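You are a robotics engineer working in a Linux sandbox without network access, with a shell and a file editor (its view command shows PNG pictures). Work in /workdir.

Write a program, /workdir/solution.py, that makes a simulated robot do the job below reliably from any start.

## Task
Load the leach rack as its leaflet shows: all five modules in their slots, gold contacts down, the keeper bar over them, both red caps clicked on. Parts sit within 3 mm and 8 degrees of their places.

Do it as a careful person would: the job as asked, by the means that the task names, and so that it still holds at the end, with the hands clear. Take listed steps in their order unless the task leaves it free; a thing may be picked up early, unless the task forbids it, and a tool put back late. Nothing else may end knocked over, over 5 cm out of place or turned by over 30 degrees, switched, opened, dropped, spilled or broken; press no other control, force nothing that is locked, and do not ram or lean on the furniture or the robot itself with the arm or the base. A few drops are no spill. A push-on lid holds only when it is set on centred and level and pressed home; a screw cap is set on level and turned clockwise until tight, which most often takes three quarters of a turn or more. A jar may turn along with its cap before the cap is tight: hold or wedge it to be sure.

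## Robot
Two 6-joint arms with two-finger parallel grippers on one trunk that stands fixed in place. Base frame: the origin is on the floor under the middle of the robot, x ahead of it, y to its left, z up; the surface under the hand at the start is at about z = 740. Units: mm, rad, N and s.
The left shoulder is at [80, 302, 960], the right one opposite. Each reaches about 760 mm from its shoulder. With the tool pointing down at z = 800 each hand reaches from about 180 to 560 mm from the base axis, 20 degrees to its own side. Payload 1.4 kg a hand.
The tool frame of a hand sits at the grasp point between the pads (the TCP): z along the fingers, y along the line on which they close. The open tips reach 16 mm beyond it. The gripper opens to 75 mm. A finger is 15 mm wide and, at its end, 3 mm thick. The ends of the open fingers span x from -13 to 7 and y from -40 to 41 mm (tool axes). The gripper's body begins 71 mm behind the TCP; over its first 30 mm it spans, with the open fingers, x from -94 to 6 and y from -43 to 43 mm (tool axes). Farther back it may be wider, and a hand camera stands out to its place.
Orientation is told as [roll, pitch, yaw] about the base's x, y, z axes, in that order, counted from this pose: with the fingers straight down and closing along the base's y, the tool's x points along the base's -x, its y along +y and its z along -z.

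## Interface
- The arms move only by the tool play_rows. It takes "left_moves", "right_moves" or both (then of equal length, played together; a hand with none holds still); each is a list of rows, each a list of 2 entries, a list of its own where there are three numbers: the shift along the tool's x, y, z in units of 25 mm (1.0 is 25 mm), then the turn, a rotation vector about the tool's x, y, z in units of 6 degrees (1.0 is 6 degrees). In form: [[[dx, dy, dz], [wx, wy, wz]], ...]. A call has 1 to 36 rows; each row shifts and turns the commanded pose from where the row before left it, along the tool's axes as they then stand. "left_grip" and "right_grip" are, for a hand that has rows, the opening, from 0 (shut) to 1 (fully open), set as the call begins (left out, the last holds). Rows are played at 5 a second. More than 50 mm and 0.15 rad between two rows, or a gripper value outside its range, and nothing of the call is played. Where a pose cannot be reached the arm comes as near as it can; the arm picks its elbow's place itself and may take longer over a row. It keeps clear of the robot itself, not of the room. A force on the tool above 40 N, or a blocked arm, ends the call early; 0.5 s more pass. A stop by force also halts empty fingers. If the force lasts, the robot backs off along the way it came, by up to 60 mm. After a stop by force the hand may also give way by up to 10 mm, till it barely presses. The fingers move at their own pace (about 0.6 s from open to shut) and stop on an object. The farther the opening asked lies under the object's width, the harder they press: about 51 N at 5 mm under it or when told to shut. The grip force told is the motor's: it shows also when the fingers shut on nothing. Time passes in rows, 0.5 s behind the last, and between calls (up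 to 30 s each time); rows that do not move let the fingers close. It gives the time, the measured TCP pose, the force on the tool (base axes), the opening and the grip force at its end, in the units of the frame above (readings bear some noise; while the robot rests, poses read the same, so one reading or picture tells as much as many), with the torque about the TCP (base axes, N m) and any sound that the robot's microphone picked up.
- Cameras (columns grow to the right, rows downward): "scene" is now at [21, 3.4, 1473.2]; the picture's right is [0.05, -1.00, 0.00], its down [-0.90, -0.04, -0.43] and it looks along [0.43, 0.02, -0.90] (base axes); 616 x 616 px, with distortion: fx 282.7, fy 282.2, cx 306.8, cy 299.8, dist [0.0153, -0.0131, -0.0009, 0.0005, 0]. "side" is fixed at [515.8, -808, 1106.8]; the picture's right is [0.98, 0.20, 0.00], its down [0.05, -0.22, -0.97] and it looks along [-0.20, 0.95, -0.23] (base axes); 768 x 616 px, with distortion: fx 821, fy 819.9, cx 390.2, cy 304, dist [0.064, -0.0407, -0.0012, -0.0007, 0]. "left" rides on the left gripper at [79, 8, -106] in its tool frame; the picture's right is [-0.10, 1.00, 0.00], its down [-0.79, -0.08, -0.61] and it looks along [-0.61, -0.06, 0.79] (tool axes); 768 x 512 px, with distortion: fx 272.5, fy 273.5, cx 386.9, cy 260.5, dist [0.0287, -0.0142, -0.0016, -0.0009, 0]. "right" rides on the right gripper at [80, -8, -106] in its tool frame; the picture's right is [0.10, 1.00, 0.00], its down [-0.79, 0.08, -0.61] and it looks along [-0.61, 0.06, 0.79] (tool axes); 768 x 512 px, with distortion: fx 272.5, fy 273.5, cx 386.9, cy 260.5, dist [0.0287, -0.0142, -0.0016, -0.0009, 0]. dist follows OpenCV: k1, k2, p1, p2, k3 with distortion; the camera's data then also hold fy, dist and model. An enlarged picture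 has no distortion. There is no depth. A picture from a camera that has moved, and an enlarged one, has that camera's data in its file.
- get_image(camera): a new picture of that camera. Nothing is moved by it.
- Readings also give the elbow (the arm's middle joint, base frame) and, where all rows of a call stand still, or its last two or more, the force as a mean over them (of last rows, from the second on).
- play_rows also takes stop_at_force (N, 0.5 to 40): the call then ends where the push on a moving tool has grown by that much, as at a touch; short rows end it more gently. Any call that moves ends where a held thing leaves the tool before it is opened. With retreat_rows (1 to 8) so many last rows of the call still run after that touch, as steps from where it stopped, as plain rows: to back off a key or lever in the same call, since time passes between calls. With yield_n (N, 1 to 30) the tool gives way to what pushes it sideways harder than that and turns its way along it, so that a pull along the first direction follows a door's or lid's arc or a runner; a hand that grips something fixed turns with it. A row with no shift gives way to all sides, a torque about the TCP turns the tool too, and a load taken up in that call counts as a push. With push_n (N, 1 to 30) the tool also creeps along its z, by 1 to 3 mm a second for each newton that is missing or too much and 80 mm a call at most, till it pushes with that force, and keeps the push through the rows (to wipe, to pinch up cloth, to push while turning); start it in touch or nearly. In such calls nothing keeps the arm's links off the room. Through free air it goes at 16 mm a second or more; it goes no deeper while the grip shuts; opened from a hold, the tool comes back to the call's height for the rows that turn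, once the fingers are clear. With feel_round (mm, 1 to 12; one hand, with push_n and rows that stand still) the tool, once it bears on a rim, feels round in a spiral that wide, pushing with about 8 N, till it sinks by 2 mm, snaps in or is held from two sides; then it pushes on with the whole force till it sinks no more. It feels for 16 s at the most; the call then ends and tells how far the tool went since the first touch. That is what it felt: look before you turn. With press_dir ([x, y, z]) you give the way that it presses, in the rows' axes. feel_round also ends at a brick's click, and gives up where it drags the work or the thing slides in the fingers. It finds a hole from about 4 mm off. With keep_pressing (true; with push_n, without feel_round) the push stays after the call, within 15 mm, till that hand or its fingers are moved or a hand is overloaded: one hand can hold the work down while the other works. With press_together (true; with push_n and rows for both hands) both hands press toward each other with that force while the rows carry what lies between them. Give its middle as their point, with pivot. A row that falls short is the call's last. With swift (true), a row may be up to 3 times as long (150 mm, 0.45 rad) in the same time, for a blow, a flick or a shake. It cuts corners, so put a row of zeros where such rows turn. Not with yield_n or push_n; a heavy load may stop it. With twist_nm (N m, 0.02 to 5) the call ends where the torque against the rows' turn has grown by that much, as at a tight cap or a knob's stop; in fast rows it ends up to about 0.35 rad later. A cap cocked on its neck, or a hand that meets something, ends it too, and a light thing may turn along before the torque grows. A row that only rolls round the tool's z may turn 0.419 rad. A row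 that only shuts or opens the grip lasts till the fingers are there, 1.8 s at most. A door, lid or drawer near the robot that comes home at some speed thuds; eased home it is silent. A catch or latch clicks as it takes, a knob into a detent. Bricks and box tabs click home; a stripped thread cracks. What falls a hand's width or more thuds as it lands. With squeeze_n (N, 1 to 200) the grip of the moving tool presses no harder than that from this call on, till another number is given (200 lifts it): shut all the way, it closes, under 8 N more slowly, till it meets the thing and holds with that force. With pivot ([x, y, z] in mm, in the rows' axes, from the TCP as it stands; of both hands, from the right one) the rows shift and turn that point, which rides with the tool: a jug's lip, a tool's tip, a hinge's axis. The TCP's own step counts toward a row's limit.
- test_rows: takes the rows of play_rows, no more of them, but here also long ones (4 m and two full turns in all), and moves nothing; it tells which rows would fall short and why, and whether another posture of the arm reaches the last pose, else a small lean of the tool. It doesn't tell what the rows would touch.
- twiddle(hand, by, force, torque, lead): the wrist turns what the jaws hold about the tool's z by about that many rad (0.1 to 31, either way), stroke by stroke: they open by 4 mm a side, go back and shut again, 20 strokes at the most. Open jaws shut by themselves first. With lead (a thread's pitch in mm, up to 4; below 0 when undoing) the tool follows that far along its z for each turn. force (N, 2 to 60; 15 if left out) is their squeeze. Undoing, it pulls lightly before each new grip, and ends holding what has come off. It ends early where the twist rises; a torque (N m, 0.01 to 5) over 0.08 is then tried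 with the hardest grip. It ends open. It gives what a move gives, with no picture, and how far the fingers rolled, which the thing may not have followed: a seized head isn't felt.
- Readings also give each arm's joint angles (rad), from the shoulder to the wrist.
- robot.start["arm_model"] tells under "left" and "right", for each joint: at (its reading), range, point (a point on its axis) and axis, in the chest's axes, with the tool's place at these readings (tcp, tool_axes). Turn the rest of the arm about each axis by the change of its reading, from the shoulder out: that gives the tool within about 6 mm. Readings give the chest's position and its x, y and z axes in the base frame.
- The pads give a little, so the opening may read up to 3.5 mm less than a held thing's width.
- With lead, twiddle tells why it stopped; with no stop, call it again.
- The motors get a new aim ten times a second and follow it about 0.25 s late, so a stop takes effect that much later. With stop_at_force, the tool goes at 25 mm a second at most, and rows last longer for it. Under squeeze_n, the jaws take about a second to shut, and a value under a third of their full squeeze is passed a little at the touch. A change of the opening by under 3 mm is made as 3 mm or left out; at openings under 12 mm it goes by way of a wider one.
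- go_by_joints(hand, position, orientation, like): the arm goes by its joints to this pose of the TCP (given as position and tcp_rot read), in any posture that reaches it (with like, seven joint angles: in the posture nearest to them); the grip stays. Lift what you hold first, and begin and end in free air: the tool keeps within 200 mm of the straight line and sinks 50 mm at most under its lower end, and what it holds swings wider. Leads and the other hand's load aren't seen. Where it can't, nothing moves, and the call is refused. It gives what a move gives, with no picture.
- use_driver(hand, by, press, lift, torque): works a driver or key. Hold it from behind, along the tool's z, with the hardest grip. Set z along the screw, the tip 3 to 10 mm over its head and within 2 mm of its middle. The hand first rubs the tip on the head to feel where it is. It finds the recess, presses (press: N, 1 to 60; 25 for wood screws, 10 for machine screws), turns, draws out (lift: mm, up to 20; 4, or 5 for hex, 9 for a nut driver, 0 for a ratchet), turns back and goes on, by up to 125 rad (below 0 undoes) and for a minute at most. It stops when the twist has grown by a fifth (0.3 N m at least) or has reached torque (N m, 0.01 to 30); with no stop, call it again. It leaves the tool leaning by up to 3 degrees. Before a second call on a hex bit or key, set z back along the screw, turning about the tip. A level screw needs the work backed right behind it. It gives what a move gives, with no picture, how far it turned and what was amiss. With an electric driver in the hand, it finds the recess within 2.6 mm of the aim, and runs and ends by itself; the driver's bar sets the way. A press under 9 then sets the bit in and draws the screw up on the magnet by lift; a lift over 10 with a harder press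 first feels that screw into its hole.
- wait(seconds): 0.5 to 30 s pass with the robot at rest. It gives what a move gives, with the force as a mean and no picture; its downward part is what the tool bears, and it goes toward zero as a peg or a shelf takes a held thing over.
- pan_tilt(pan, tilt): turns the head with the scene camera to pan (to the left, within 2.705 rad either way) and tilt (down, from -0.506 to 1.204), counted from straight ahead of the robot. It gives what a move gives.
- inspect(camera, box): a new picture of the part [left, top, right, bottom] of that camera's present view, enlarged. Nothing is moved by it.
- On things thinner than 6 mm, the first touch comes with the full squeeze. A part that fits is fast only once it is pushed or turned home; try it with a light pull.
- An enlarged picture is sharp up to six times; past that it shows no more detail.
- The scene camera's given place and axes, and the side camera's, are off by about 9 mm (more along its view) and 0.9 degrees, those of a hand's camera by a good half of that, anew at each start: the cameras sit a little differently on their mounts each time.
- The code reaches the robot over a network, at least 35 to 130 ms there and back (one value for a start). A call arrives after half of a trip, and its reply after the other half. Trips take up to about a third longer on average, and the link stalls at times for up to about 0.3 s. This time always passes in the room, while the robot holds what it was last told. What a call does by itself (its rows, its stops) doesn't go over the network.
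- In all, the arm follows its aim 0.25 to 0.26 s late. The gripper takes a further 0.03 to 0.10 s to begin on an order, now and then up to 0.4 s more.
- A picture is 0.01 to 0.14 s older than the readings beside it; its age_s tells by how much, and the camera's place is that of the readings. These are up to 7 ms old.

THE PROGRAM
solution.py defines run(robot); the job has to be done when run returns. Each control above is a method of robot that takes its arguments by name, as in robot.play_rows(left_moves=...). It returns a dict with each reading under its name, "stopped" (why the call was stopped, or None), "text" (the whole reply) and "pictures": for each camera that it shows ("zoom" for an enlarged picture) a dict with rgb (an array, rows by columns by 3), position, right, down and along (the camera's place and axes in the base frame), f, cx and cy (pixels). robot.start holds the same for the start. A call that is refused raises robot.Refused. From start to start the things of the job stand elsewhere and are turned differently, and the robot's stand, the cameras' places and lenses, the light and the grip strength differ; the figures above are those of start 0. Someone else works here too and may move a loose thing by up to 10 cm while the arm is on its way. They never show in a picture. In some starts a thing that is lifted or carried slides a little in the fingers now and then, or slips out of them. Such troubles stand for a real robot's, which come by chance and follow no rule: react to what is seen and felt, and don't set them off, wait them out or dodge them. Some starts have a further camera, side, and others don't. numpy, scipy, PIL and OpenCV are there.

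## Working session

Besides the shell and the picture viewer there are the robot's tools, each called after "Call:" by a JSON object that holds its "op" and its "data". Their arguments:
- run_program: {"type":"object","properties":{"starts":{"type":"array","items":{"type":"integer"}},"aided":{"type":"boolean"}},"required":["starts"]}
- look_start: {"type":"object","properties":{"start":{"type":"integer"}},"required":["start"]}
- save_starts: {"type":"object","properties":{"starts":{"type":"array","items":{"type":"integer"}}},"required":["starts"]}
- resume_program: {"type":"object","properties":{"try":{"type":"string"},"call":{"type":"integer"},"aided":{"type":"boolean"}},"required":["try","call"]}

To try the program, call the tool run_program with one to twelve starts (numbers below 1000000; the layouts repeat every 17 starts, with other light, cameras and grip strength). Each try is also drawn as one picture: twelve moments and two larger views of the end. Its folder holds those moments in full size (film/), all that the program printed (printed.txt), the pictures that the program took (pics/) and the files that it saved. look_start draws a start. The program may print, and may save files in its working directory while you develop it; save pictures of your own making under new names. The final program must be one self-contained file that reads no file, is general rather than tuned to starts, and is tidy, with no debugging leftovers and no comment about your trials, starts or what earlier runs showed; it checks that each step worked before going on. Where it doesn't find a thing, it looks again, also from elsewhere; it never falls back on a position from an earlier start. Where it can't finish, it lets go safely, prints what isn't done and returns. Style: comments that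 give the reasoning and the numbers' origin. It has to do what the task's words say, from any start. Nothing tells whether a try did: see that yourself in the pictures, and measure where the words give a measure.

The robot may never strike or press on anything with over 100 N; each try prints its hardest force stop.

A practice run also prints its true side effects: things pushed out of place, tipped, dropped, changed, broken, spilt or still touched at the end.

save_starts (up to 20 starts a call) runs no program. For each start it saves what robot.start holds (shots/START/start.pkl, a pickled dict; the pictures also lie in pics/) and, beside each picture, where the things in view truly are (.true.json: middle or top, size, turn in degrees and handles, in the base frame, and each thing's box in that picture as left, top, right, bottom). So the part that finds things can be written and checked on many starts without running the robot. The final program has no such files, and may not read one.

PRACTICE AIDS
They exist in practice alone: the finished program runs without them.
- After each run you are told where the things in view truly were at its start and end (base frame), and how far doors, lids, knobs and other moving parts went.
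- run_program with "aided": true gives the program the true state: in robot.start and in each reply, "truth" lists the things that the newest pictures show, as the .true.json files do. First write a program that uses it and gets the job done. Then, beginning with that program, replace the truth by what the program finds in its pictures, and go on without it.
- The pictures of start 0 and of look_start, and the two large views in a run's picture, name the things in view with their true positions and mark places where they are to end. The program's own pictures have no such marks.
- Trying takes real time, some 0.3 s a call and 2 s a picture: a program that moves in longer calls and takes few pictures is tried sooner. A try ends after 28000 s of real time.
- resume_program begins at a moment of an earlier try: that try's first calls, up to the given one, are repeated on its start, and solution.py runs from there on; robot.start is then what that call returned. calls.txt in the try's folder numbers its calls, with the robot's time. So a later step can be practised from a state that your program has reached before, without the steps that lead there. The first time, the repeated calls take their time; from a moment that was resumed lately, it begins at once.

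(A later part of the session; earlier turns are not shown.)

Call:
{"op": "run_program", "data": {"starts": [300,301,302,303,304,305,306,307,308,309,310,311], "aided": false}}

```text
start 300: the program ran to its end; ended at 414 s after 259 calls; force stops 0; side effects: none; picture: runs/030_start300/film.png
truly, at the start (base frame, mm): scrap module middle [490.0, 105.0, 764.0], turned 0.0 degrees; laptop scrap module middle [530.0, -160.0, 763.0], turned 0.0 degrees; scrap module middle [490.0, 150.0, 764.0], turned 0.0 degrees; laptop scrap module middle [530.0, -205.0, 763.0], turned 0.0 degrees; scrap module middle [490.0, 195.0, 764.0], turned 0.0 degrees; keeper bar middle [356.0, -128.0, 762.0], turned 15.0 degrees; post cap middle [457.0, -200.0, 756.0], turned 125.0 degrees; post cap middle [340.0, -261.0, 748.0], turned -123.0 degrees; folded scrub top middle [509.0, -474.0, 769.0], turned -89.0 degrees; folded scrub top middle [526.0, -469.0, 749.0], turned -91.0 degrees; rack kit board middle [490.0, -30.0, 749.0], turned -90.0 degrees; leach rack middle [520.0, -30.0, 776.0], turned -90.0 degrees; blue scrub top middle [520.0, 435.0, 758.0], its own corners (two of the hem, then the upper outer ends) [[437.0, 631.0, 742.0], [304.0, 280.0, 741.0], [613.0, 214.0, 741.0], [581.0, 713.0, 747.0]], the middle of its top edge [635.0, 435.0, 752.0], 38% lying open
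truly, at the end (base frame, mm): scrap module middle [531.0, -33.0, 772.0], turned 90.0 degrees; laptop scrap module middle [465.0, -33.0, 772.0], turned 90.0 degrees; scrap module middle [487.0, -33.0, 772.0], turned -90.0 degrees; laptop scrap module middle [509.0, -33.0, 772.0], turned 90.0 degrees; scrap module middle [444.0, -33.0, 772.0], turned -90.0 degrees; keeper bar middle [487.0, -33.0, 802.0], turned -90.0 degrees; post cap middle [555.0, -33.0, 804.0], turned 50.0 degrees; post cap middle [419.0, -32.0, 804.0], turned -75.0 degrees; folded scrub top middle [509.0, -474.0, 769.0], turned -89.0 degrees; blue scrub top middle [520.0, 435.0, 758.0], its own corners (two of the hem, then the upper outer ends) [[437.0, 631.0, 742.0], [304.0, 280.0, 741.0], [612.0, 213.0, 740.0], [581.0, 713.0, 747.0]], the middle of its top edge [635.0, 435.0, 752.0], 38% lying open; folded scrub top middle [526.0, -469.0, 749.0], turned -91.0 degrees
The rack is loaded: five modules, the keeper bar and both caps.

start 301: the program ran to its end; ended at 350 s after 209 calls; force stops 0; side effects: none; picture: runs/030_start301/film.png
truly, at the start (base frame, mm): scrap module middle [440.0, 205.0, 764.0], turned 0.0 degrees; laptop scrap module middle [480.0, -60.0, 763.0], turned 0.0 degrees; scrap module middle [440.0, 250.0, 764.0], turned 0.0 degrees; laptop scrap module middle [480.0, -105.0, 763.0], turned 0.0 degrees; scrap module middle [440.0, 295.0, 764.0], turned 0.0 degrees; keeper bar middle [306.0, -59.0, 762.0], turned 175.0 degrees; post cap middle [558.0, -102.0, 756.0], turned 65.0 degrees; post cap middle [525.0, -153.0, 756.0], turned 80.0 degrees; folded scrub top middle [459.0, -374.0, 769.0], turned -89.0 degrees; folded scrub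 top middle [476.0, -369.0, 749.0], turned -91.0 degrees; rack kit board middle [440.0, 70.0, 749.0], turned -90.0 degrees; leach rack middle [470.0, 70.0, 776.0], turned -90.0 degrees; blue scrub top middle [470.0, 535.0, 758.0], its own corners (two of the hem, then the upper outer ends) [[387.0, 731.0, 742.0], [254.0, 380.0, 741.0], [562.0, 314.0, 741.0], [531.0, 813.0, 747.0]], the middle of its top edge [585.0, 536.0, 752.0], 38% lying open
truly, at the end (base frame, mm): scrap module middle [514.0, 70.0, 771.0], turned -90.0 degrees; laptop scrap module middle [492.0, 70.0, 771.0], turned -90.0 degrees; scrap module middle [470.0, 70.0, 771.0], turned -90.0 degrees; laptop scrap module middle [448.0, 70.0, 771.0], turned 90.0 degrees; scrap module middle [426.0, 70.0, 771.0], turned -90.0 degrees; keeper bar middle [471.0, 70.0, 801.0], turned -90.0 degrees; post cap middle [538.0, 70.0, 804.0], turned 71.0 degrees; post cap middle [402.0, 70.0, 804.0], turned 86.0 degrees; folded scrub top middle [459.0, -374.0, 769.0], turned -89.0 degrees; folded scrub top middle [476.0, -369.0, 749.0], turned -91.0 degrees; blue scrub top middle [470.0, 535.0, 758.0], its own corners (two of the hem, then the upper outer ends) [[387.0, 731.0, 742.0], [254.0, 380.0, 741.0], [562.0, 314.0, 740.0], [531.0, 813.0, 747.0]], the middle of its top edge [585.0, 536.0, 752.0], 38% lying open
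The rack is loaded: five modules, the keeper bar and both caps.

start 302: the program ran to its end; ended at 360 s after 212 calls; force stops 0; side effects: none; picture: runs/030_start302/film.png
truly, at the start (base frame, mm): scrap module middle [390.0, 105.0, 764.0], turned 0.0 degrees; laptop scrap module middle [430.0, -160.0, 763.0], turned 0.0 degrees; scrap module middle [390.0, 150.0, 764.0], turned 0.0 degrees; laptop scrap module middle [430.0, -205.0, 763.0], turned 0.0 degrees; scrap module middle [390.0, 195.0, 764.0], turned 0.0 degrees; keeper bar middle [420.0, -262.0, 762.0], turned -90.0 degrees; post cap middle [286.0, -151.0, 756.0], turned -66.0 degrees; post cap middle [237.0, -111.0, 748.0], turned 97.0 degrees; rack kit board middle [390.0, -30.0, 749.0], turned -90.0 degrees; leach rack middle [420.0, -30.0, 776.0], turned -90.0 degrees; blue scrub top middle [420.0, 435.0, 758.0], its own corners (two of the hem, then the upper outer ends) [[337.0, 631.0, 742.0], [204.0, 280.0, 741.0], [513.0, 214.0, 741.0], [481.0, 713.0, 747.0]], the middle of its top edge [535.0, 435.0, 752.0], 38% lying open; leach rack leaflet middle [661.0, -13.0, 873.0], turned -89.0 degrees; folded scrub top middle [409.0, -474.0, 769.0], turned -89.0 degrees; folded scrub top middle [426.0, -469.0, 749.0], turned -91.0 degrees
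truly, at the end (base frame, mm): scrap module middle [465.0, -31.0, 771.0], turned 90.0 degrees; laptop scrap module middle [442.0, -31.0, 771.0], turned 90.0 degrees; scrap module middle [420.0, -30.0, 771.0], turned -90.0 degrees; laptop scrap module middle [398.0, -31.0, 771.0], turned 90.0 degrees; scrap module middle [377.0, -30.0, 771.0], turned -90.0 degrees; keeper bar middle [420.0, -31.0, 801.0], turned -90.0 degrees; post cap middle [488.0, -30.0, 804.0], turned -149.0 degrees; post cap middle [352.0, -30.0, 804.0], turned 115.0 degrees; folded scrub top middle [409.0, -474.0, 769.0], turned -89.0 degrees; folded scrub top middle [426.0, -469.0, 749.0], turned -91.0 degrees; blue scrub top middle [420.0, 435.0, 758.0], its own corners (two of the hem, then the upper outer ends) [[337.0, 631.0, 742.0], [204.0, 280.0, 741.0], [512.0, 213.0, 740.0], [481.0, 713.0, 747.0]], the middle of its top edge [535.0, 435.0, 752.0], 38% lying open
The rack is loaded: five modules, the keeper bar and both caps.

start 303: the program ran to its end; ended at 354 s after 217 calls; force stops 0; side effects: none; picture: runs/030_start303/film.png
truly, at the start (base frame, mm): scrap module middle [440.0, 5.0, 764.0], turned 0.0 degrees; laptop scrap module middle [480.0, -260.0, 763.0], turned 0.0 degrees; scrap module middle [440.0, 50.0, 764.0], turned 0.0 degrees; laptop scrap module middle [480.0, -305.0, 763.0], turned 0.0 degrees; scrap module middle [440.0, 95.0, 764.0], turned 0.0 degrees; keeper bar middle [470.0, -362.0, 762.0], turned -90.0 degrees; post cap middle [329.0, 43.0, 757.0], turned -137.0 degrees; post cap middle [551.0, -309.0, 756.0], turned -28.0 degrees; rack kit board middle [440.0, -130.0, 749.0], turned -90.0 degrees; leach rack middle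 [470.0, -130.0, 776.0], turned -90.0 degrees; blue scrub top middle [470.0, 335.0, 758.0], its own corners (two of the hem, then the upper outer ends) [[387.0, 531.0, 742.0], [254.0, 180.0, 741.0], [563.0, 114.0, 741.0], [531.0, 613.0, 747.0]], the middle of its top edge [585.0, 336.0, 752.0], 38% lying open; leach rack leaflet middle [696.0, -132.0, 873.0], turned -91.0 degrees
truly, at the end (base frame, mm): scrap module middle [515.0, -130.0, 772.0], turned 90.0 degrees; laptop scrap module middle [448.0, -131.0, 772.0], turned 90.0 degrees; scrap module middle [471.0, -130.0, 772.0], turned 90.0 degrees; laptop scrap module middle [492.0, -130.0, 772.0], turned 90.0 degrees; scrap module middle [427.0, -130.0, 772.0], turned 90.0 degrees; keeper bar middle [470.0, -131.0, 802.0], turned -90.0 degrees; post cap middle [538.0, -130.0, 804.0], turned 160.0 degrees; post cap middle [402.0, -130.0, 804.0], turned -4.0 degrees; folded scrub top middle [459.0, -574.0, 769.0], turned -89.0 degrees; blue scrub top middle [470.0, 335.0, 758.0], its own corners (two of the hem, then the upper outer ends) [[387.0, 531.0, 742.0], [254.0, 180.0, 741.0], [562.0, 114.0, 740.0], [531.0, 613.0, 747.0]], the middle of its top edge [585.0, 336.0, 752.0], 38% lying open; folded scrub top middle [476.0, -569.0, 749.0], turned -91.0 degrees; rack kit board middle [440.0, -130.0, 750.0], turned -90.0 degrees; leach rack middle [470.0, -130.0, 777.0], turned -90.0 degrees
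The rack is loaded: five modules, the keeper bar and both caps.

start 304: the program ran to its end; ended at 413 s after 244 calls; force stops 0; side effects: none; picture: runs/030_start304/film.png
truly, at the start (base frame, mm): scrap module middle [440.0, 205.0, 764.0], turned 0.0 degrees; laptop scrap module middle [480.0, -60.0, 763.0], turned 0.0 degrees; scrap module middle [440.0, 250.0, 764.0], turned 0.0 degrees; laptop scrap module middle [480.0, -105.0, 763.0], turned 0.0 degrees; scrap module middle [440.0, 295.0, 764.0], turned 0.0 degrees; keeper bar middle [470.0, -162.0, 762.0], turned -90.0 degrees; post cap middle [412.0, -41.0, 756.0], turned -77.0 degrees; post cap middle [350.0, 1.0, 756.0], turned -84.0 degrees; folded scrub top middle [459.0, -374.0, 769.0], turned -89.0 degrees; folded scrub top middle [476.0, -369.0, 749.0], turned -91.0 degrees; rack kit board middle [440.0, 70.0, 749.0], turned -90.0 degrees; leach rack middle [470.0, 70.0, 776.0], turned -90.0 degrees; blue scrub top middle [470.0, 535.0, 758.0], its own corners (two of the hem, then the upper outer ends) [[387.0, 731.0, 742.0], [254.0, 380.0, 741.0], [563.0, 314.0, 741.0], [531.0, 813.0, 747.0]], the middle of its top edge [585.0, 535.0, 752.0], 38% lying open
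truly, at the end (base frame, mm): scrap module middle [514.0, 69.0, 771.0], turned -90.0 degrees; laptop scrap module middle [492.0, 70.0, 771.0], turned -90.0 degrees; scrap module middle [470.0, 70.0, 771.0], turned -90.0 degrees; laptop scrap module middle [448.0, 69.0, 771.0], turned 90.0 degrees; scrap module middle [426.0, 70.0, 771.0], turned -90.0 degrees; keeper bar middle [470.0, 70.0, 801.0], turned -90.0 degrees; post cap middle [402.0, 70.0, 804.0], turned -76.0 degrees; post cap middle [538.0, 70.0, 804.0], turned 5.0 degrees; folded scrub top middle [459.0, -374.0, 769.0], turned -89.0 degrees; blue scrub top middle [470.0, 535.0, 758.0], its own corners (two of the hem, then the upper outer ends) [[387.0, 731.0, 742.0], [254.0, 380.0, 741.0], [562.0, 313.0, 740.0], [531.0, 813.0, 747.0]], the middle of its top edge [585.0, 535.0, 752.0], 38% lying open; folded scrub top middle [476.0, -369.0, 749.0], turned -91.0 degrees; rack kit board middle [440.0, 70.0, 749.0], turned -90.0 degrees
Trying again: the keeper bar is not where it was.
The rack is loaded: five modules, the keeper bar and both caps.

start 305: the program ran to its end; ended at 372 s after 220 calls; force stops 0; side effects: none; picture: runs/030_start305/film.png
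truly, at the start (base frame, mm): scrap module middle [390.0, 155.0, 764.0], turned 0.0 degrees; laptop scrap module middle [430.0, -110.0, 763.0], turned 0.0 degrees; scrap module middle [390.0, 200.0, 764.0], turned 0.0 degrees; laptop scrap module middle [430.0, -155.0, 763.0], turned 0.0 degrees; scrap module middle [390.0, 245.0, 764.0], turned 0.0 degrees; keeper bar middle [420.0, -212.0, 762.0], turned -90.0 degrees; post cap middle [292.0, 11.0, 756.0], turned -36.0 degrees; post cap middle [408.0, -79.0, 756.0], turned 70.0 degrees; rack kit board middle [390.0, 20.0, 749.0], turned -90.0 degrees; leach rack middle [420.0, 20.0, 776.0], turned -90.0 degrees; blue scrub top middle [420.0, 485.0, 758.0], its own corners (two of the hem, then the upper outer ends) [[337.0, 681.0, 742.0], [204.0, 330.0, 741.0], [513.0, 264.0, 741.0], [481.0, 763.0, 747.0]], the middle of its top edge [535.0, 486.0, 752.0], 38% lying open; leach rack leaflet middle [661.0, 16.0, 873.0], turned -90.0 degrees; green scrub top middle [667.0, 505.0, 757.0], its own corners (two of the hem, then the upper outer ends) [[889.0, 312.0, 742.0], [825.0, 689.0, 742.0], [561.0, 778.0, 747.0], [575.0, 301.0, 744.0]], the middle of its top edge [552.0, 515.0, 742.0], 37% lying open
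truly, at the end (base frame, mm): scrap module middle [464.0, 19.0, 771.0], turned -90.0 degrees; laptop scrap module middle [398.0, 19.0, 771.0], turned 90.0 degrees; scrap module middle [420.0, 19.0, 771.0], turned -90.0 degrees; laptop scrap module middle [442.0, 20.0, 771.0], turned 90.0 degrees; scrap module middle [376.0, 20.0, 771.0], turned -90.0 degrees; keeper bar middle [420.0, 19.0, 801.0], turned -90.0 degrees; post cap middle [488.0, 20.0, 804.0], turned 54.0 degrees; post cap middle [352.0, 20.0, 804.0], turned 76.0 degrees; folded scrub top middle [409.0, -424.0, 769.0], turned -89.0 degrees; blue scrub top middle [420.0, 485.0, 758.0], its own corners (two of the hem, then the upper outer ends) [[337.0, 681.0, 742.0], [204.0, 330.0, 741.0], [512.0, 264.0, 740.0], [481.0, 763.0, 747.0]], the middle of its top edge [535.0, 486.0, 752.0], 38% lying open; folded scrub top middle [426.0, -419.0, 749.0], turned -91.0 degrees; green scrub top middle [667.0, 505.0, 757.0], its own corners (two of the hem, then the upper outer ends) [[889.0, 312.0, 742.0], [825.0, 689.0, 742.0], [561.0, 778.0, 747.0], [575.0, 301.0, 744.0]], the middle of its top edge [552.0, 515.0, 742.0], 37% lying open
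The rack is loaded: five modules, the keeper bar and both caps.

start 306: the program ran to its end; ended at 367 s after 211 calls; force stops 0; side effects: none; picture: runs/030_start306/film.png
truly, at the start (base frame, mm): scrap module middle [390.0, 205.0, 764.0], turned 0.0 degrees; laptop scrap module middle [430.0, -60.0, 763.0], turned 0.0 degrees; scrap module middle [390.0, 250.0, 764.0], turned 0.0 degrees; laptop scrap module middle [430.0, -105.0, 763.0], turned 0.0 degrees; scrap module middle [390.0, 295.0, 764.0], turned 0.0 degrees; keeper bar middle [275.0, -80.0, 762.0], turned -7.0 degrees; post cap middle [358.0, -68.0, 756.0], turned 126.0 degrees; post cap middle [308.0, 134.0, 757.0], turned 171.0 degrees; folded scrub top middle [409.0, -374.0, 769.0], turned -89.0 degrees; folded scrub top middle [426.0, -369.0, 749.0], turned -91.0 degrees; blue scrub top middle [420.0, 535.0, 758.0], its own corners (two of the hem, then the upper outer ends) [[337.0, 731.0, 742.0], [204.0, 380.0, 741.0], [513.0, 314.0, 741.0], [481.0, 813.0, 747.0]], the middle of its top edge [535.0, 535.0, 752.0], 38% lying open; rack kit board middle [390.0, 70.0, 749.0], turned -90.0 degrees; leach rack middle [420.0, 70.0, 776.0], turned -90.0 degrees
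truly, at the end (base frame, mm): scrap module middle [464.0, 70.0, 771.0], turned -90.0 degrees; laptop scrap module middle [442.0, 71.0, 771.0], turned -90.0 degrees; scrap module middle [420.0, 69.0, 771.0], turned -90.0 degrees; laptop scrap module middle [398.0, 69.0, 771.0], turned 90.0 degrees; scrap module middle [376.0, 70.0, 771.0], turned -90.0 degrees; keeper bar middle [420.0, 70.0, 801.0], turned 90.0 degrees; post cap middle [488.0, 70.0, 804.0], turned 160.0 degrees; post cap middle [352.0, 70.0, 804.0], turned -115.0 degrees; folded scrub top middle [409.0, -374.0, 769.0], turned -89.0 degrees; blue scrub top middle [420.0, 535.0, 758.0], its own corners (two of the hem, then the upper outer ends) [[337.0, 731.0, 742.0], [204.0, 380.0, 741.0], [512.0, 313.0, 740.0], [481.0, 813.0, 747.0]], the middle of its top edge [535.0, 535.0, 752.0], 38% lying open; folded scrub top middle [426.0, -369.0, 749.0], turned -91.0 degrees; rack kit board middle [390.0, 70.0, 749.0], turned -90.0 degrees; leach rack middle [420.0, 70.0, 776.0], turned -90.0 degrees
Trying again: the keeper bar is not where it was.
The rack is loaded: five modules, the keeper bar and both caps.

start 307: the program ran to its end; ended at 505 s after 268 calls; force stops 0; side effects: none; picture: runs/030_start307/film.png
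truly, at the start (base frame, mm): scrap module middle [490.0, 55.0, 764.0], turned 0.0 degrees; laptop scrap module middle [530.0, -210.0, 763.0], turned 0.0 degrees; scrap module middle [490.0, 100.0, 764.0], turned 0.0 degrees; laptop scrap module middle [530.0, -255.0, 763.0], turned 0.0 degrees; scrap module middle [490.0, 145.0, 764.0], turned 0.0 degrees; keeper bar middle [343.0, -215.0, 760.0], turned 23.0 degrees; post cap middle [643.0, -287.0, 748.0], turned -87.0 degrees; post cap middle [445.0, -289.0, 756.0], turned -164.0 degrees; folded scrub top middle [509.0, -524.0, 769.0], turned -89.0 degrees; folded scrub top middle [526.0, -519.0, 749.0], turned -91.0 degrees; blue scrub top middle [520.0, 385.0, 758.0], its own corners (two of the hem, then the upper outer ends) [[437.0, 581.0, 742.0], [304.0, 230.0, 741.0], [613.0, 164.0, 741.0], [581.0, 663.0, 747.0]], the middle of its top edge [635.0, 385.0, 752.0], 38% lying open
truly, at the end (base frame, mm): scrap module middle [565.0, -81.0, 771.0], turned 90.0 degrees; laptop scrap module middle [499.0, -81.0, 771.0], turned 90.0 degrees; scrap module middle [520.0, -81.0, 771.0], turned 90.0 degrees; laptop scrap module middle [543.0, -81.0, 771.0], turned 90.0 degrees; scrap module middle [477.0, -81.0, 771.0], turned -90.0 degrees; keeper bar middle [521.0, -80.0, 801.0], turned -90.0 degrees; post cap middle [452.0, -80.0, 804.0], turned -6.0 degrees; post cap middle [588.0, -80.0, 804.0], turned -93.0 degrees; folded scrub top middle [509.0, -524.0, 769.0], turned -89.0 degrees; folded scrub top middle [526.0, -519.0, 749.0], turned -91.0 degrees; blue scrub top middle [520.0, 385.0, 758.0], its own corners (two of the hem, then the upper outer ends) [[437.0, 581.0, 742.0], [304.0, 230.0, 741.0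], [612.0, 164.0, 740.0], [581.0, 663.0, 747.0]], the middle of its top edge [635.0, 385.0, 752.0], 38% lying open
The rack is loaded: five modules, the keeper bar and both caps.

start 308: the program ran to its end; ended at 387 s after 238 calls; force stops 0; side effects: none; picture: runs/030_start308/film.png
truly, at the start (base frame, mm): scrap module middle [440.0, 105.0, 764.0], turned 0.0 degrees; laptop scrap module middle [480.0, -160.0, 763.0], turned 0.0 degrees; scrap module middle [440.0, 150.0, 764.0], turned 0.0 degrees; laptop scrap module middle [480.0, -205.0, 763.0], turned 0.0 degrees; scrap module middle [440.0, 195.0, 764.0], turned 0.0 degrees; keeper bar middle [470.0, -262.0, 762.0], turned -90.0 degrees; post cap middle [355.0, 33.0, 757.0], turned 178.0 degrees; post cap middle [321.0, -119.0, 756.0], turned 122.0 degrees; rack kit board middle [440.0, -30.0, 749.0], turned -90.0 degrees; leach rack middle [470.0, -30.0, 776.0], turned -90.0 degrees; blue scrub top middle [470.0, 435.0, 758.0], its own corners (two of the hem, then the upper outer ends) [[387.0, 631.0, 742.0], [254.0, 280.0, 741.0], [563.0, 214.0, 741.0], [531.0, 713.0, 747.0]], the middle of its top edge [585.0, 436.0, 752.0], 38% lying open
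truly, at the end (base frame, mm): scrap module middle [514.0, -30.0, 771.0], turned 90.0 degrees; laptop scrap module middle [492.0, -30.0, 771.0], turned 90.0 degrees; scrap module middle [470.0, -30.0, 771.0], turned -90.0 degrees; laptop scrap module middle [448.0, -31.0, 771.0], turned 90.0 degrees; scrap module middle [426.0, -30.0, 771.0], turned -90.0 degrees; keeper bar middle [470.0, -31.0, 801.0], turned -90.0 degrees; post cap middle [538.0, -30.0, 804.0], turned -154.0 degrees; post cap middle [402.0, -30.0, 804.0], turned 37.0 degrees; folded scrub top middle [459.0, -474.0, 769.0], turned -89.0 degrees; folded scrub top middle [476.0, -469.0, 749.0], turned -91.0 degrees; blue scrub top middle [470.0, 435.0, 758.0], its own corners (two of the hem, then the upper outer ends) [[387.0, 631.0, 742.0], [254.0, 280.0, 741.0], [562.0, 214.0, 740.0], [531.0, 713.0, 747.0]], the middle of its top edge [585.0, 436.0, 752.0], 38% lying open
The rack is loaded: five modules, the keeper bar and both caps.

start 309: the program ran to its end; ended at 456 s after 261 calls; force stops 0; side effects: none; picture: runs/030_start309/film.png
truly, at the start (base frame, mm): scrap module middle [540.0, 155.0, 764.0], turned 0.0 degrees; laptop scrap module middle [580.0, -110.0, 763.0], turned 0.0 degrees; scrap module middle [540.0, 200.0, 764.0], turned 0.0 degrees; laptop scrap module middle [580.0, -155.0, 763.0], turned 0.0 degrees; scrap module middle [540.0, 245.0, 764.0], turned 0.0 degrees; keeper bar middle [462.0, -157.0, 762.0], turned -50.0 degrees; post cap middle [424.0, -73.0, 756.0], turned 140.0 degrees; post cap middle [669.0, -88.0, 756.0], turned -89.0 degrees; folded scrub top middle [559.0, -424.0, 769.0], turned -89.0 degrees; folded scrub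 top middle [576.0, -419.0, 749.0], turned -91.0 degrees; rack kit board middle [540.0, 20.0, 749.0], turned -90.0 degrees; leach rack middle [570.0, 20.0, 776.0], turned -90.0 degrees; blue scrub top middle [570.0, 485.0, 758.0], its own corners (two of the hem, then the upper outer ends) [[487.0, 681.0, 742.0], [354.0, 330.0, 741.0], [662.0, 264.0, 741.0], [631.0, 763.0, 747.0]], the middle of its top edge [685.0, 486.0, 752.0], 38% lying open
truly, at the end (base frame, mm): scrap module middle [577.0, 21.0, 772.0], turned -90.0 degrees; laptop scrap module middle [511.0, 22.0, 772.0], turned 90.0 degrees; scrap module middle [489.0, 21.0, 772.0], turned -90.0 degrees; laptop scrap module middle [555.0, 21.0, 772.0], turned 90.0 degrees; scrap module middle [533.0, 22.0, 772.0], turned -90.0 degrees; keeper bar middle [533.0, 21.0, 802.0], turned -91.0 degrees; post cap middle [601.0, 21.0, 804.0], turned 171.0 degrees; post cap middle [465.0, 22.0, 804.0], turned -114.0 degrees; folded scrub top middle [559.0, -424.0, 769.0], turned -89.0 degrees; blue scrub top middle [570.0, 485.0, 758.0], its own corners (two of the hem, then the upper outer ends) [[487.0, 681.0, 742.0], [354.0, 330.0, 741.0], [662.0, 264.0, 741.0], [631.0, 763.0, 747.0]], the middle of its top edge [685.0, 486.0, 752.0], 38% lying open; folded scrub top middle [576.0, -419.0, 749.0], turned -91.0 degrees
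Trying again: the right arm was stopped: stopped in row 5 (right hand): the held thing left the tool; the commanded pose is now the measured one.
The rack is loaded: five modules, the keeper bar and both caps.

start 310: the program ran to its end; ended at 388 s after 248 calls; force stops 0; side effects: none; picture: runs/030_start310/film.png
truly, at the start (base frame, mm): scrap module middle [440.0, 155.0, 764.0], turned 0.0 degrees; laptop scrap module middle [480.0, -110.0, 763.0], turned 0.0 degrees; scrap module middle [440.0, 200.0, 764.0], turned 0.0 degrees; laptop scrap module middle [480.0, -155.0, 763.0], turned 0.0 degrees; scrap module middle [440.0, 245.0, 764.0], turned 0.0 degrees; keeper bar middle [440.0, -208.0, 762.0], turned 86.0 degrees; post cap middle [402.0, -157.0, 756.0], turned 174.0 degrees; post cap middle [308.0, -21.0, 756.0], turned 44.0 degrees; folded scrub top middle [459.0, -424.0, 769.0], turned -89.0 degrees; folded scrub top middle [476.0, -419.0, 749.0], turned -91.0 degrees; rack kit board middle [440.0, 20.0, 749.0], turned -90.0 degrees; leach rack middle [470.0, 20.0, 776.0], turned -90.0 degrees; blue scrub top middle [470.0, 485.0, 758.0], its own corners (two of the hem, then the upper outer ends) [[387.0, 681.0, 742.0], [254.0, 330.0, 741.0], [563.0, 264.0, 741.0], [531.0, 763.0, 747.0]], the middle of its top edge [585.0, 485.0, 752.0], 38% lying open
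truly, at the end (base frame, mm): scrap module middle [514.0, 20.0, 771.0], turned -90.0 degrees; laptop scrap module middle [492.0, 20.0, 771.0], turned 90.0 degrees; scrap module middle [470.0, 19.0, 771.0], turned -90.0 degrees; laptop scrap module middle [448.0, 19.0, 771.0], turned 90.0 degrees; scrap module middle [426.0, 20.0, 771.0], turned -90.0 degrees; keeper bar middle [471.0, 20.0, 801.0], turned 90.0 degrees; post cap middle [402.0, 20.0, 804.0], turned -90.0 degrees; post cap middle [538.0, 20.0, 804.0], turned 163.0 degrees; folded scrub top middle [459.0, -424.0, 769.0], turned -89.0 degrees; folded scrub top middle [476.0, -419.0, 749.0], turned -91.0 degrees; blue scrub top middle [470.0, 485.0, 758.0], its own corners (two of the hem, then the upper outer ends) [[387.0, 681.0, 742.0], [254.0, 330.0, 741.0], [562.0, 264.0, 740.0], [531.0, 763.0, 747.0]], the middle of its top edge [585.0, 485.0, 752.0], 38% lying open
The rack is loaded: five modules, the keeper bar and both caps.

start 311: the program ran to its end; ended at 414 s after 251 calls; force stops 0; side effects: none; picture: runs/030_start311/film.png
truly, at the start (base frame, mm): scrap module middle [490.0, 55.0, 764.0], turned 0.0 degrees; laptop scrap module middle [530.0, -210.0, 763.0], turned 0.0 degrees; scrap module middle [490.0, 100.0, 764.0], turned 0.0 degrees; laptop scrap module middle [530.0, -255.0, 763.0], turned 0.0 degrees; scrap module middle [490.0, 145.0, 764.0], turned 0.0 degrees; keeper bar middle [520.0, -312.0, 762.0], turned -90.0 degrees; post cap middle [361.0, -302.0, 756.0], turned -145.0 degrees; post cap middle [414.0, -37.0, 757.0], turned 154.0 degrees; rack kit board middle [490.0, -80.0, 749.0], turned -90.0 degrees; leach rack middle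 [520.0, -80.0, 776.0], turned -90.0 degrees; blue scrub top middle [520.0, 385.0, 758.0], its own corners (two of the hem, then the upper outer ends) [[437.0, 581.0, 742.0], [304.0, 230.0, 741.0], [613.0, 164.0, 741.0], [581.0, 663.0, 747.0]], the middle of its top edge [635.0, 386.0, 752.0], 38% lying open
truly, at the end (base frame, mm): scrap module middle [564.0, -80.0, 772.0], turned 90.0 degrees; laptop scrap module middle [498.0, -80.0, 772.0], turned 90.0 degrees; scrap module middle [520.0, -81.0, 772.0], turned 90.0 degrees; laptop scrap module middle [542.0, -80.0, 772.0], turned 90.0 degrees; scrap module middle [476.0, -81.0, 772.0], turned -90.0 degrees; keeper bar middle [519.0, -80.0, 802.0], turned -90.0 degrees; post cap middle [452.0, -80.0, 804.0], turned 172.0 degrees; post cap middle [588.0, -80.0, 804.0], turned -175.0 degrees; folded scrub top middle [509.0, -524.0, 769.0], turned -89.0 degrees; blue scrub top middle [520.0, 385.0, 758.0], its own corners (two of the hem, then the upper outer ends) [[437.0, 581.0, 742.0], [304.0, 230.0, 741.0], [612.0, 164.0, 740.0], [581.0, 663.0, 747.0]], the middle of its top edge [635.0, 386.0, 752.0], 38% lying open; folded scrub top middle [526.0, -519.0, 749.0], turned -91.0 degrees
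The rack is loaded: five modules, the keeper bar and both caps.
```

```bash
cd /workdir && ls runs/030_start309 runs/030_start309/film | head -40; grep -n -i -E "left the tool|heard|stopped" runs/030_start309/calls.txt | head -20; cat runs/030_start309/printed.txt; sed -n 1,5p runs/030_start309/calls.txt | cut -c1-300; wc -l runs/030_start309/calls.txt
```

```text
runs/030_start309:
calls.txt
film
film.png
pics
printed.txt
solution.py

runs/030_start309/film:
00_0s.png
01_21s.png
02_49s.png
03_71s.png
04_104s.png
05_127s.png
06_166s.png
07_208s.png
08_260s.png
09_308s.png
10_391s.png
11_456s.png
Trying again: the right arm was stopped: stopped in row 5 (right hand): the held thing left the tool; the commanded pose is now the measured one.
The rack is loaded: five modules, the keeper bar and both caps.
1 2.6 s play_rows
2 3.9 s pan_tilt
3 4.1 s get_image
4 4.2 s inspect
5 4.4 s inspect
261 runs/030_start309/calls.txt
```

View /workdir/runs/030_start309/film.png

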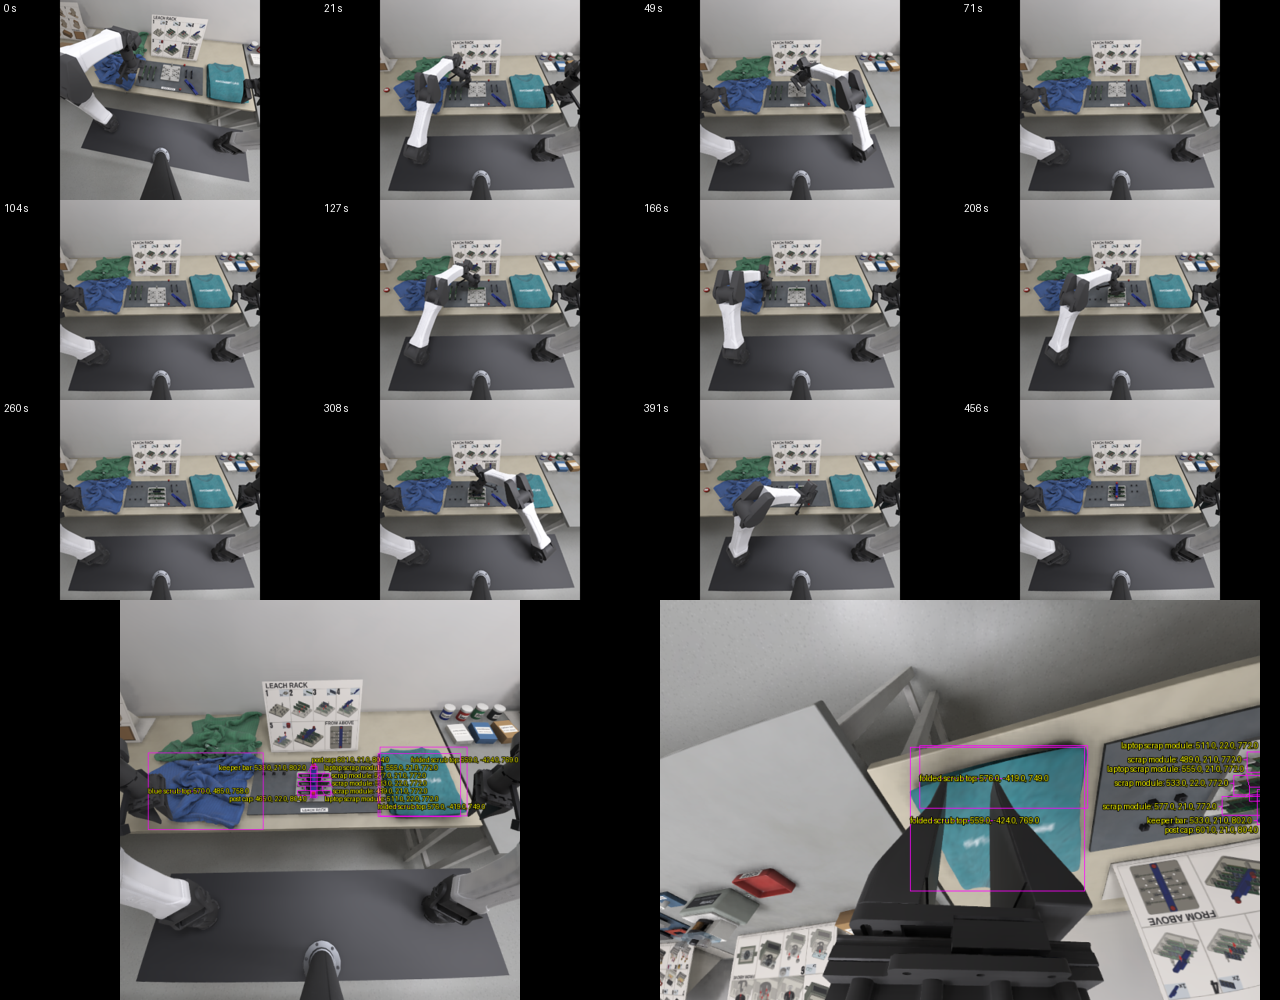

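```bash
cd /workdir && awk '{printf "%s:%s:%s  ", $1,$2,$4} NR%8==0{print ""}' runs/030_start309/calls.txt; echo; ls runs/030_start309/pics | grep png | tr '\n' ' '; cat v1.py; cat sf.py | head -40
```

```text
1:2.6:play_rows  2:3.9:pan_tilt  3:4.1:get_image  4:4.2:inspect  5:4.4:inspect  6:10.4:play_rows  7:10.6:get_image  8:15.3:play_rows  
9:15.4:get_image  10:20.6:play_rows  11:20.8:get_image  12:24.8:play_rows  13:24.9:get_image  14:30.4:play_rows  15:30.5:get_image  16:37.5:play_rows  
17:43.5:play_rows  18:43.6:get_image  19:48.5:play_rows  20:48.7:get_image  21:53.5:play_rows  22:53.6:get_image  23:57.6:play_rows  24:57.7:get_image  
25:63.5:play_rows  26:63.6:get_image  27:71.1:play_rows  28:71.2:inspect  29:71.4:inspect  30:72.1:inspect  31:72.3:inspect  32:72.8:inspect  
33:73.1:inspect  34:86.3:play_rows  35:86.4:inspect  36:88.5:play_rows  37:88.6:inspect  38:89.8:play_rows  39:93.2:play_rows  40:94.4:play_rows  
41:95.4:play_rows  42:97.3:play_rows  43:99.1:play_rows  44:104.3:play_rows  45:104.5:inspect  46:110.5:play_rows  47:110.6:inspect  48:112.7:play_rows  
49:112.8:inspect  50:113.9:play_rows  51:120.5:play_rows  52:120.6:inspect  53:120.7:inspect  54:123.6:play_rows  55:123.7:inspect  56:123.8:inspect  
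57:126.7:play_rows  58:126.8:inspect  59:126.9:inspect  60:129.8:play_rows  61:129.9:inspect  62:130.1:inspect  63:133.0:play_rows  64:133.1:inspect  
65:133.2:inspect  66:136.2:play_rows  67:136.3:inspect  68:136.4:inspect  69:139.3:play_rows  70:139.4:inspect  71:139.5:inspect  72:142.4:play_rows  
73:142.6:inspect  74:142.7:inspect  75:145.6:play_rows  76:145.7:inspect  77:145.8:inspect  78:147.5:play_rows  79:147.8:inspect  80:148.0:inspect  
81:149.2:play_rows  82:150.2:play_rows  83:152.0:play_rows  84:157.1:play_rows  85:157.2:inspect  86:162.5:play_rows  87:162.6:inspect  88:164.7:play_rows  
89:164.8:inspect  90:166.0:play_rows  91:173.8:play_rows  92:173.9:inspect  93:174.0:inspect  94:177.1:play_rows  95:177.2:inspect  96:177.3:inspect  
97:179.0:play_rows  98:179.1:inspect  99:179.3:inspect  100:180.5:play_rows  101:181.9:play_rows  102:183.9:play_rows  103:191.3:play_rows  104:191.4:inspect  
105:196.8:play_rows  106:196.8:inspect  107:199.0:play_rows  108:199.1:inspect  109:200.2:play_rows  110:208.0:play_rows  111:208.1:inspect  112:208.2:inspect  
113:210.9:play_rows  114:211.0:inspect  115:211.1:inspect  116:214.0:play_rows  117:214.1:inspect  118:214.2:inspect  119:215.9:play_rows  120:216.0:inspect  
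121:216.1:inspect  122:217.4:play_rows  123:218.4:play_rows  124:220.3:play_rows  125:226.3:play_rows  126:226.4:inspect  127:232.9:play_rows  128:233.0:inspect  
129:235.1:play_rows  130:235.2:inspect  131:236.7:play_rows  132:244.1:play_rows  133:244.2:inspect  134:244.3:inspect  135:247.0:play_rows  136:247.2:inspect  
137:247.3:inspect  138:248.9:play_rows  139:249.1:inspect  140:249.2:inspect  141:250.5:play_rows  142:251.5:play_rows  143:253.4:play_rows  144:260.1:play_rows  
145:260.1:inspect  146:266.4:play_rows  147:266.5:inspect  148:268.6:play_rows  149:268.7:inspect  150:271.4:play_rows  151:271.5:inspect  152:274.2:play_rows  
153:274.3:inspect  154:275.4:play_rows  155:277.4:play_rows  156:278.3:go_by_joints  157:283.9:play_rows  158:284.7:go_by_joints  159:284.8:inspect  160:285.1:inspect  
161:285.6:inspect  162:285.9:inspect  163:292.3:play_rows  164:292.4:inspect  165:294.5:play_rows  166:294.6:inspect  167:295.7:play_rows  168:301.7:play_rows  
169:301.8:inspect  170:301.9:inspect  171:304.6:play_rows  172:304.7:inspect  173:304.9:inspect  174:307.7:play_rows  175:307.8:inspect  176:308.0:inspect  
177:309.6:play_rows  178:309.7:inspect  179:309.9:inspect  180:311.1:play_rows  181:312.1:play_rows  182:314.0:play_rows  183:320.0:play_rows  184:320.2:inspect  
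185:326.6:play_rows  186:326.7:inspect  187:328.9:play_rows  188:329.0:inspect  189:330.2:play_rows  190:332.2:play_rows  191:333.8:play_rows  192:335.0:play_rows  
193:336.0:play_rows  194:338.3:play_rows  195:340.1:play_rows  196:345.6:play_rows  197:345.7:inspect  198:351.2:play_rows  199:351.3:inspect  200:353.4:play_rows  
201:353.5:inspect  202:354.7:play_rows  203:360.3:play_rows  204:360.4:inspect  205:360.5:inspect  206:363.6:play_rows  207:363.7:inspect  208:363.8:inspect  
209:365.6:play_rows  210:365.8:inspect  211:365.9:inspect  212:367.1:play_rows  213:367.9:play_rows  214:369.7:play_rows  215:376.0:play_rows  216:376.1:inspect  
217:390.5:play_rows  218:390.6:inspect  219:392.8:play_rows  220:392.9:inspect  221:394.1:play_rows  222:398.7:play_rows  223:398.8:inspect  224:398.9:inspect  
225:401.6:play_rows  226:401.7:inspect  227:401.9:inspect  228:403.5:play_rows  229:403.6:inspect  230:403.8:inspect  231:405.2:play_rows  232:406.5:play_rows  
233:407.9:play_rows  234:409.7:play_rows  235:415.6:play_rows  236:415.7:inspect  237:424.7:play_rows  238:424.8:inspect  239:427.0:play_rows  240:427.1:inspect  
241:429.8:play_rows  242:429.9:inspect  243:431.0:play_rows  244:436.4:play_rows  245:436.5:inspect  246:436.6:inspect  247:439.4:play_rows  248:439.5:inspect  
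249:439.6:inspect  250:442.4:play_rows  251:442.5:inspect  252:442.7:inspect  253:444.3:play_rows  254:444.4:inspect  255:444.6:inspect  256:446.0:play_rows  
257:447.3:play_rows  258:448.3:play_rows  259:450.1:play_rows  260:455.6:play_rows  261:455.6:inspect  
000_left.png 000_right.png 000_scene.png 000_side.png 003_scene.png 004_zoom.png 005_zoom.png 008_left.png 010_left.png 013_left.png 015_left.png 018_left.png 023_right.png 026_right.png 028_right.png 031_right.png 034_right.png 037_zoom.png 038_zoom.png 039_zoom.png 040_zoom.png 041_zoom.png 042_zoom.png 045_zoom.png 047_zoom.png 058_zoom.png 061_zoom.png 063_zoom.png 067_zoom.png 068_zoom.png 070_zoom.png 071_zoom.png 073_zoom.png 074_zoom.png 077_zoom.png 078_zoom.png 080_zoom.png 081_zoom.png 084_zoom.png 085_zoom.png 087_zoom.png 088_zoom.png 090_zoom.png 091_zoom.png 094_zoom.png 095_zoom.png 097_zoom.png 098_zoom.png 104_zoom.png 106_zoom.png 108_zoom.png 112_zoom.png 113_zoom.png 116_zoom.png 117_zoom.png 119_zoom.png 120_zoom.png 126_zoom.png 128_zoom.png 130_zoom.png 134_zoom.png 135_zoom.png 137_zoom.png 138_zoom.png 140_zoom.png 141_zoom.png 143_zoom.png 144_zoom.png 150_zoom.png 153_zoom.png 155_zoom.png 158_zoom.png 159_zoom.png 162_zoom.png 163_zoom.png 165_zoom.png 166_zoom.png 172_zoom.png 174_zoom.png 176_zoom.png 178_zoom.png 181_zoom.png 187_zoom.png 188_zoom.png 189_zoom.png 190_zoom.png 193_zoom.png 195_zoom.png 198_zoom.png 199_zoom.png 201_zoom.png 202_zoom.png 205_zoom.png 206_zoom.png 208_zoom.png 209_zoom.png 214_zoom.png 217_zoom.png 219_zoom.png 229_zoom.png 231_zoom.png 233_zoom.png 236_zoom.png 237_zoom.png 239_zoom.png 240_zoom.png 243_zoom.png 244_zoom.png 249_zoom.png 252_zoom.png 254_zoom.png 257_zoom.png 258_zoom.png 260_zoom.png 261_zoom.png 263_zoom.png 264_zoom.png 271_zoom.png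 273_zoom.png 275_zoom.png 277_zoom.png 280_zoom.png 281_zoom.png 284_zoom.png 285_zoom.png 287_zoom.png 288_zoom.png 290_zoom.png 291_zoom.png 297_zoom.png import sys
from dv2 import *
from sf import pic_at
n,s=int(sys.argv[1]),int(sys.argv[2]);D=ld(n,s)
ims=[]
for c in map(int,sys.argv[3:]):
    while D['calls'][c-1][0] not in('get_image','inspect'): c+=1
    im=bgr(pic_at(D,c)).copy();cv2.putText(im,str(c),(3,20),0,.7,(0,0,255),2);ims.append(im)
mont('v/a.png',ims,3 if len(ims)>4 else 2,600 if len(ims)>4 else None)
# show fits: python sf.py run start callfrom callto [shape]
from dv2 import *
def pic_at(D,c): return list(D['calls'][c-1][2]['pictures'].values())[0]
def fits(D,a,b,name=None):
    out={}
    for n in D['notes']:
        if n['tag']=='fit' and a<=n['call']<=b and (name is None or name in n['shape']):
            for (c,P),pts,sh in zip(n['views'],n['points'],n['share']): out.setdefault(c,[]).append((n,P,pts,sh))
    ims=[]
    for c in sorted(out):
        p=pic_at(D,c);im=bgr(p).copy();y=14
        for n,P,pts,sh in out[c]:
            col=(0,255,255) if n['shape'] in('rack','board') else (255,0,255)
            for u in View(p,P).pixels(apply(n['pose'],pts)): cv2.circle(im,tuple((u*16).astype(int)),12,col,-1,cv2.LINE_AA,4)
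            cv2.putText(im,'%d %s %.2f'%(c,n['shape'],sh),(3,y),0,.5,(0,0,255),1);y+=15
        ims.append(im)
    return ims
if __name__=='__main__':
    A=sys.argv;D=pickle.load(open(f'runs/{int(A[1]):03d}_start{A[2]}/log.pkl','rb'));ims=fits(D,int(A[3]),int(A[4]),A[5] if len(A)>5 else None)
    print(len(ims));ims=ims[-12:];mont('v/a.png',ims,3 if len(ims)>4 else 2,600 if len(ims)>4 else None)
```

```bash
cd /workdir && python - <<'E'
import cv2,numpy as np
d='runs/030_start309/pics/'
ims=[]
for n in (172,174,176,178,181,187,189,190,193,195,198,199):
    im=cv2.imread(d+f'{n:03d}_zoom.png');h,w=im.shape[:2];s=min(480/w,400/h);im=cv2.resize(im,None,fx=s,fy=s,interpolation=cv2.INTER_AREA)
    c=np.zeros((400,480,3),np.uint8);c[:im.shape[0],:im.shape[1]]=im;cv2.putText(c,str(n),(3,22),0,.7,(0,0,255),2);ims.append(c)
cv2.imwrite('v/s309.png',np.vstack([np.hstack(ims[i:i+4]) for i in (0,4,8)]))
E
```

```text
(no output)
```

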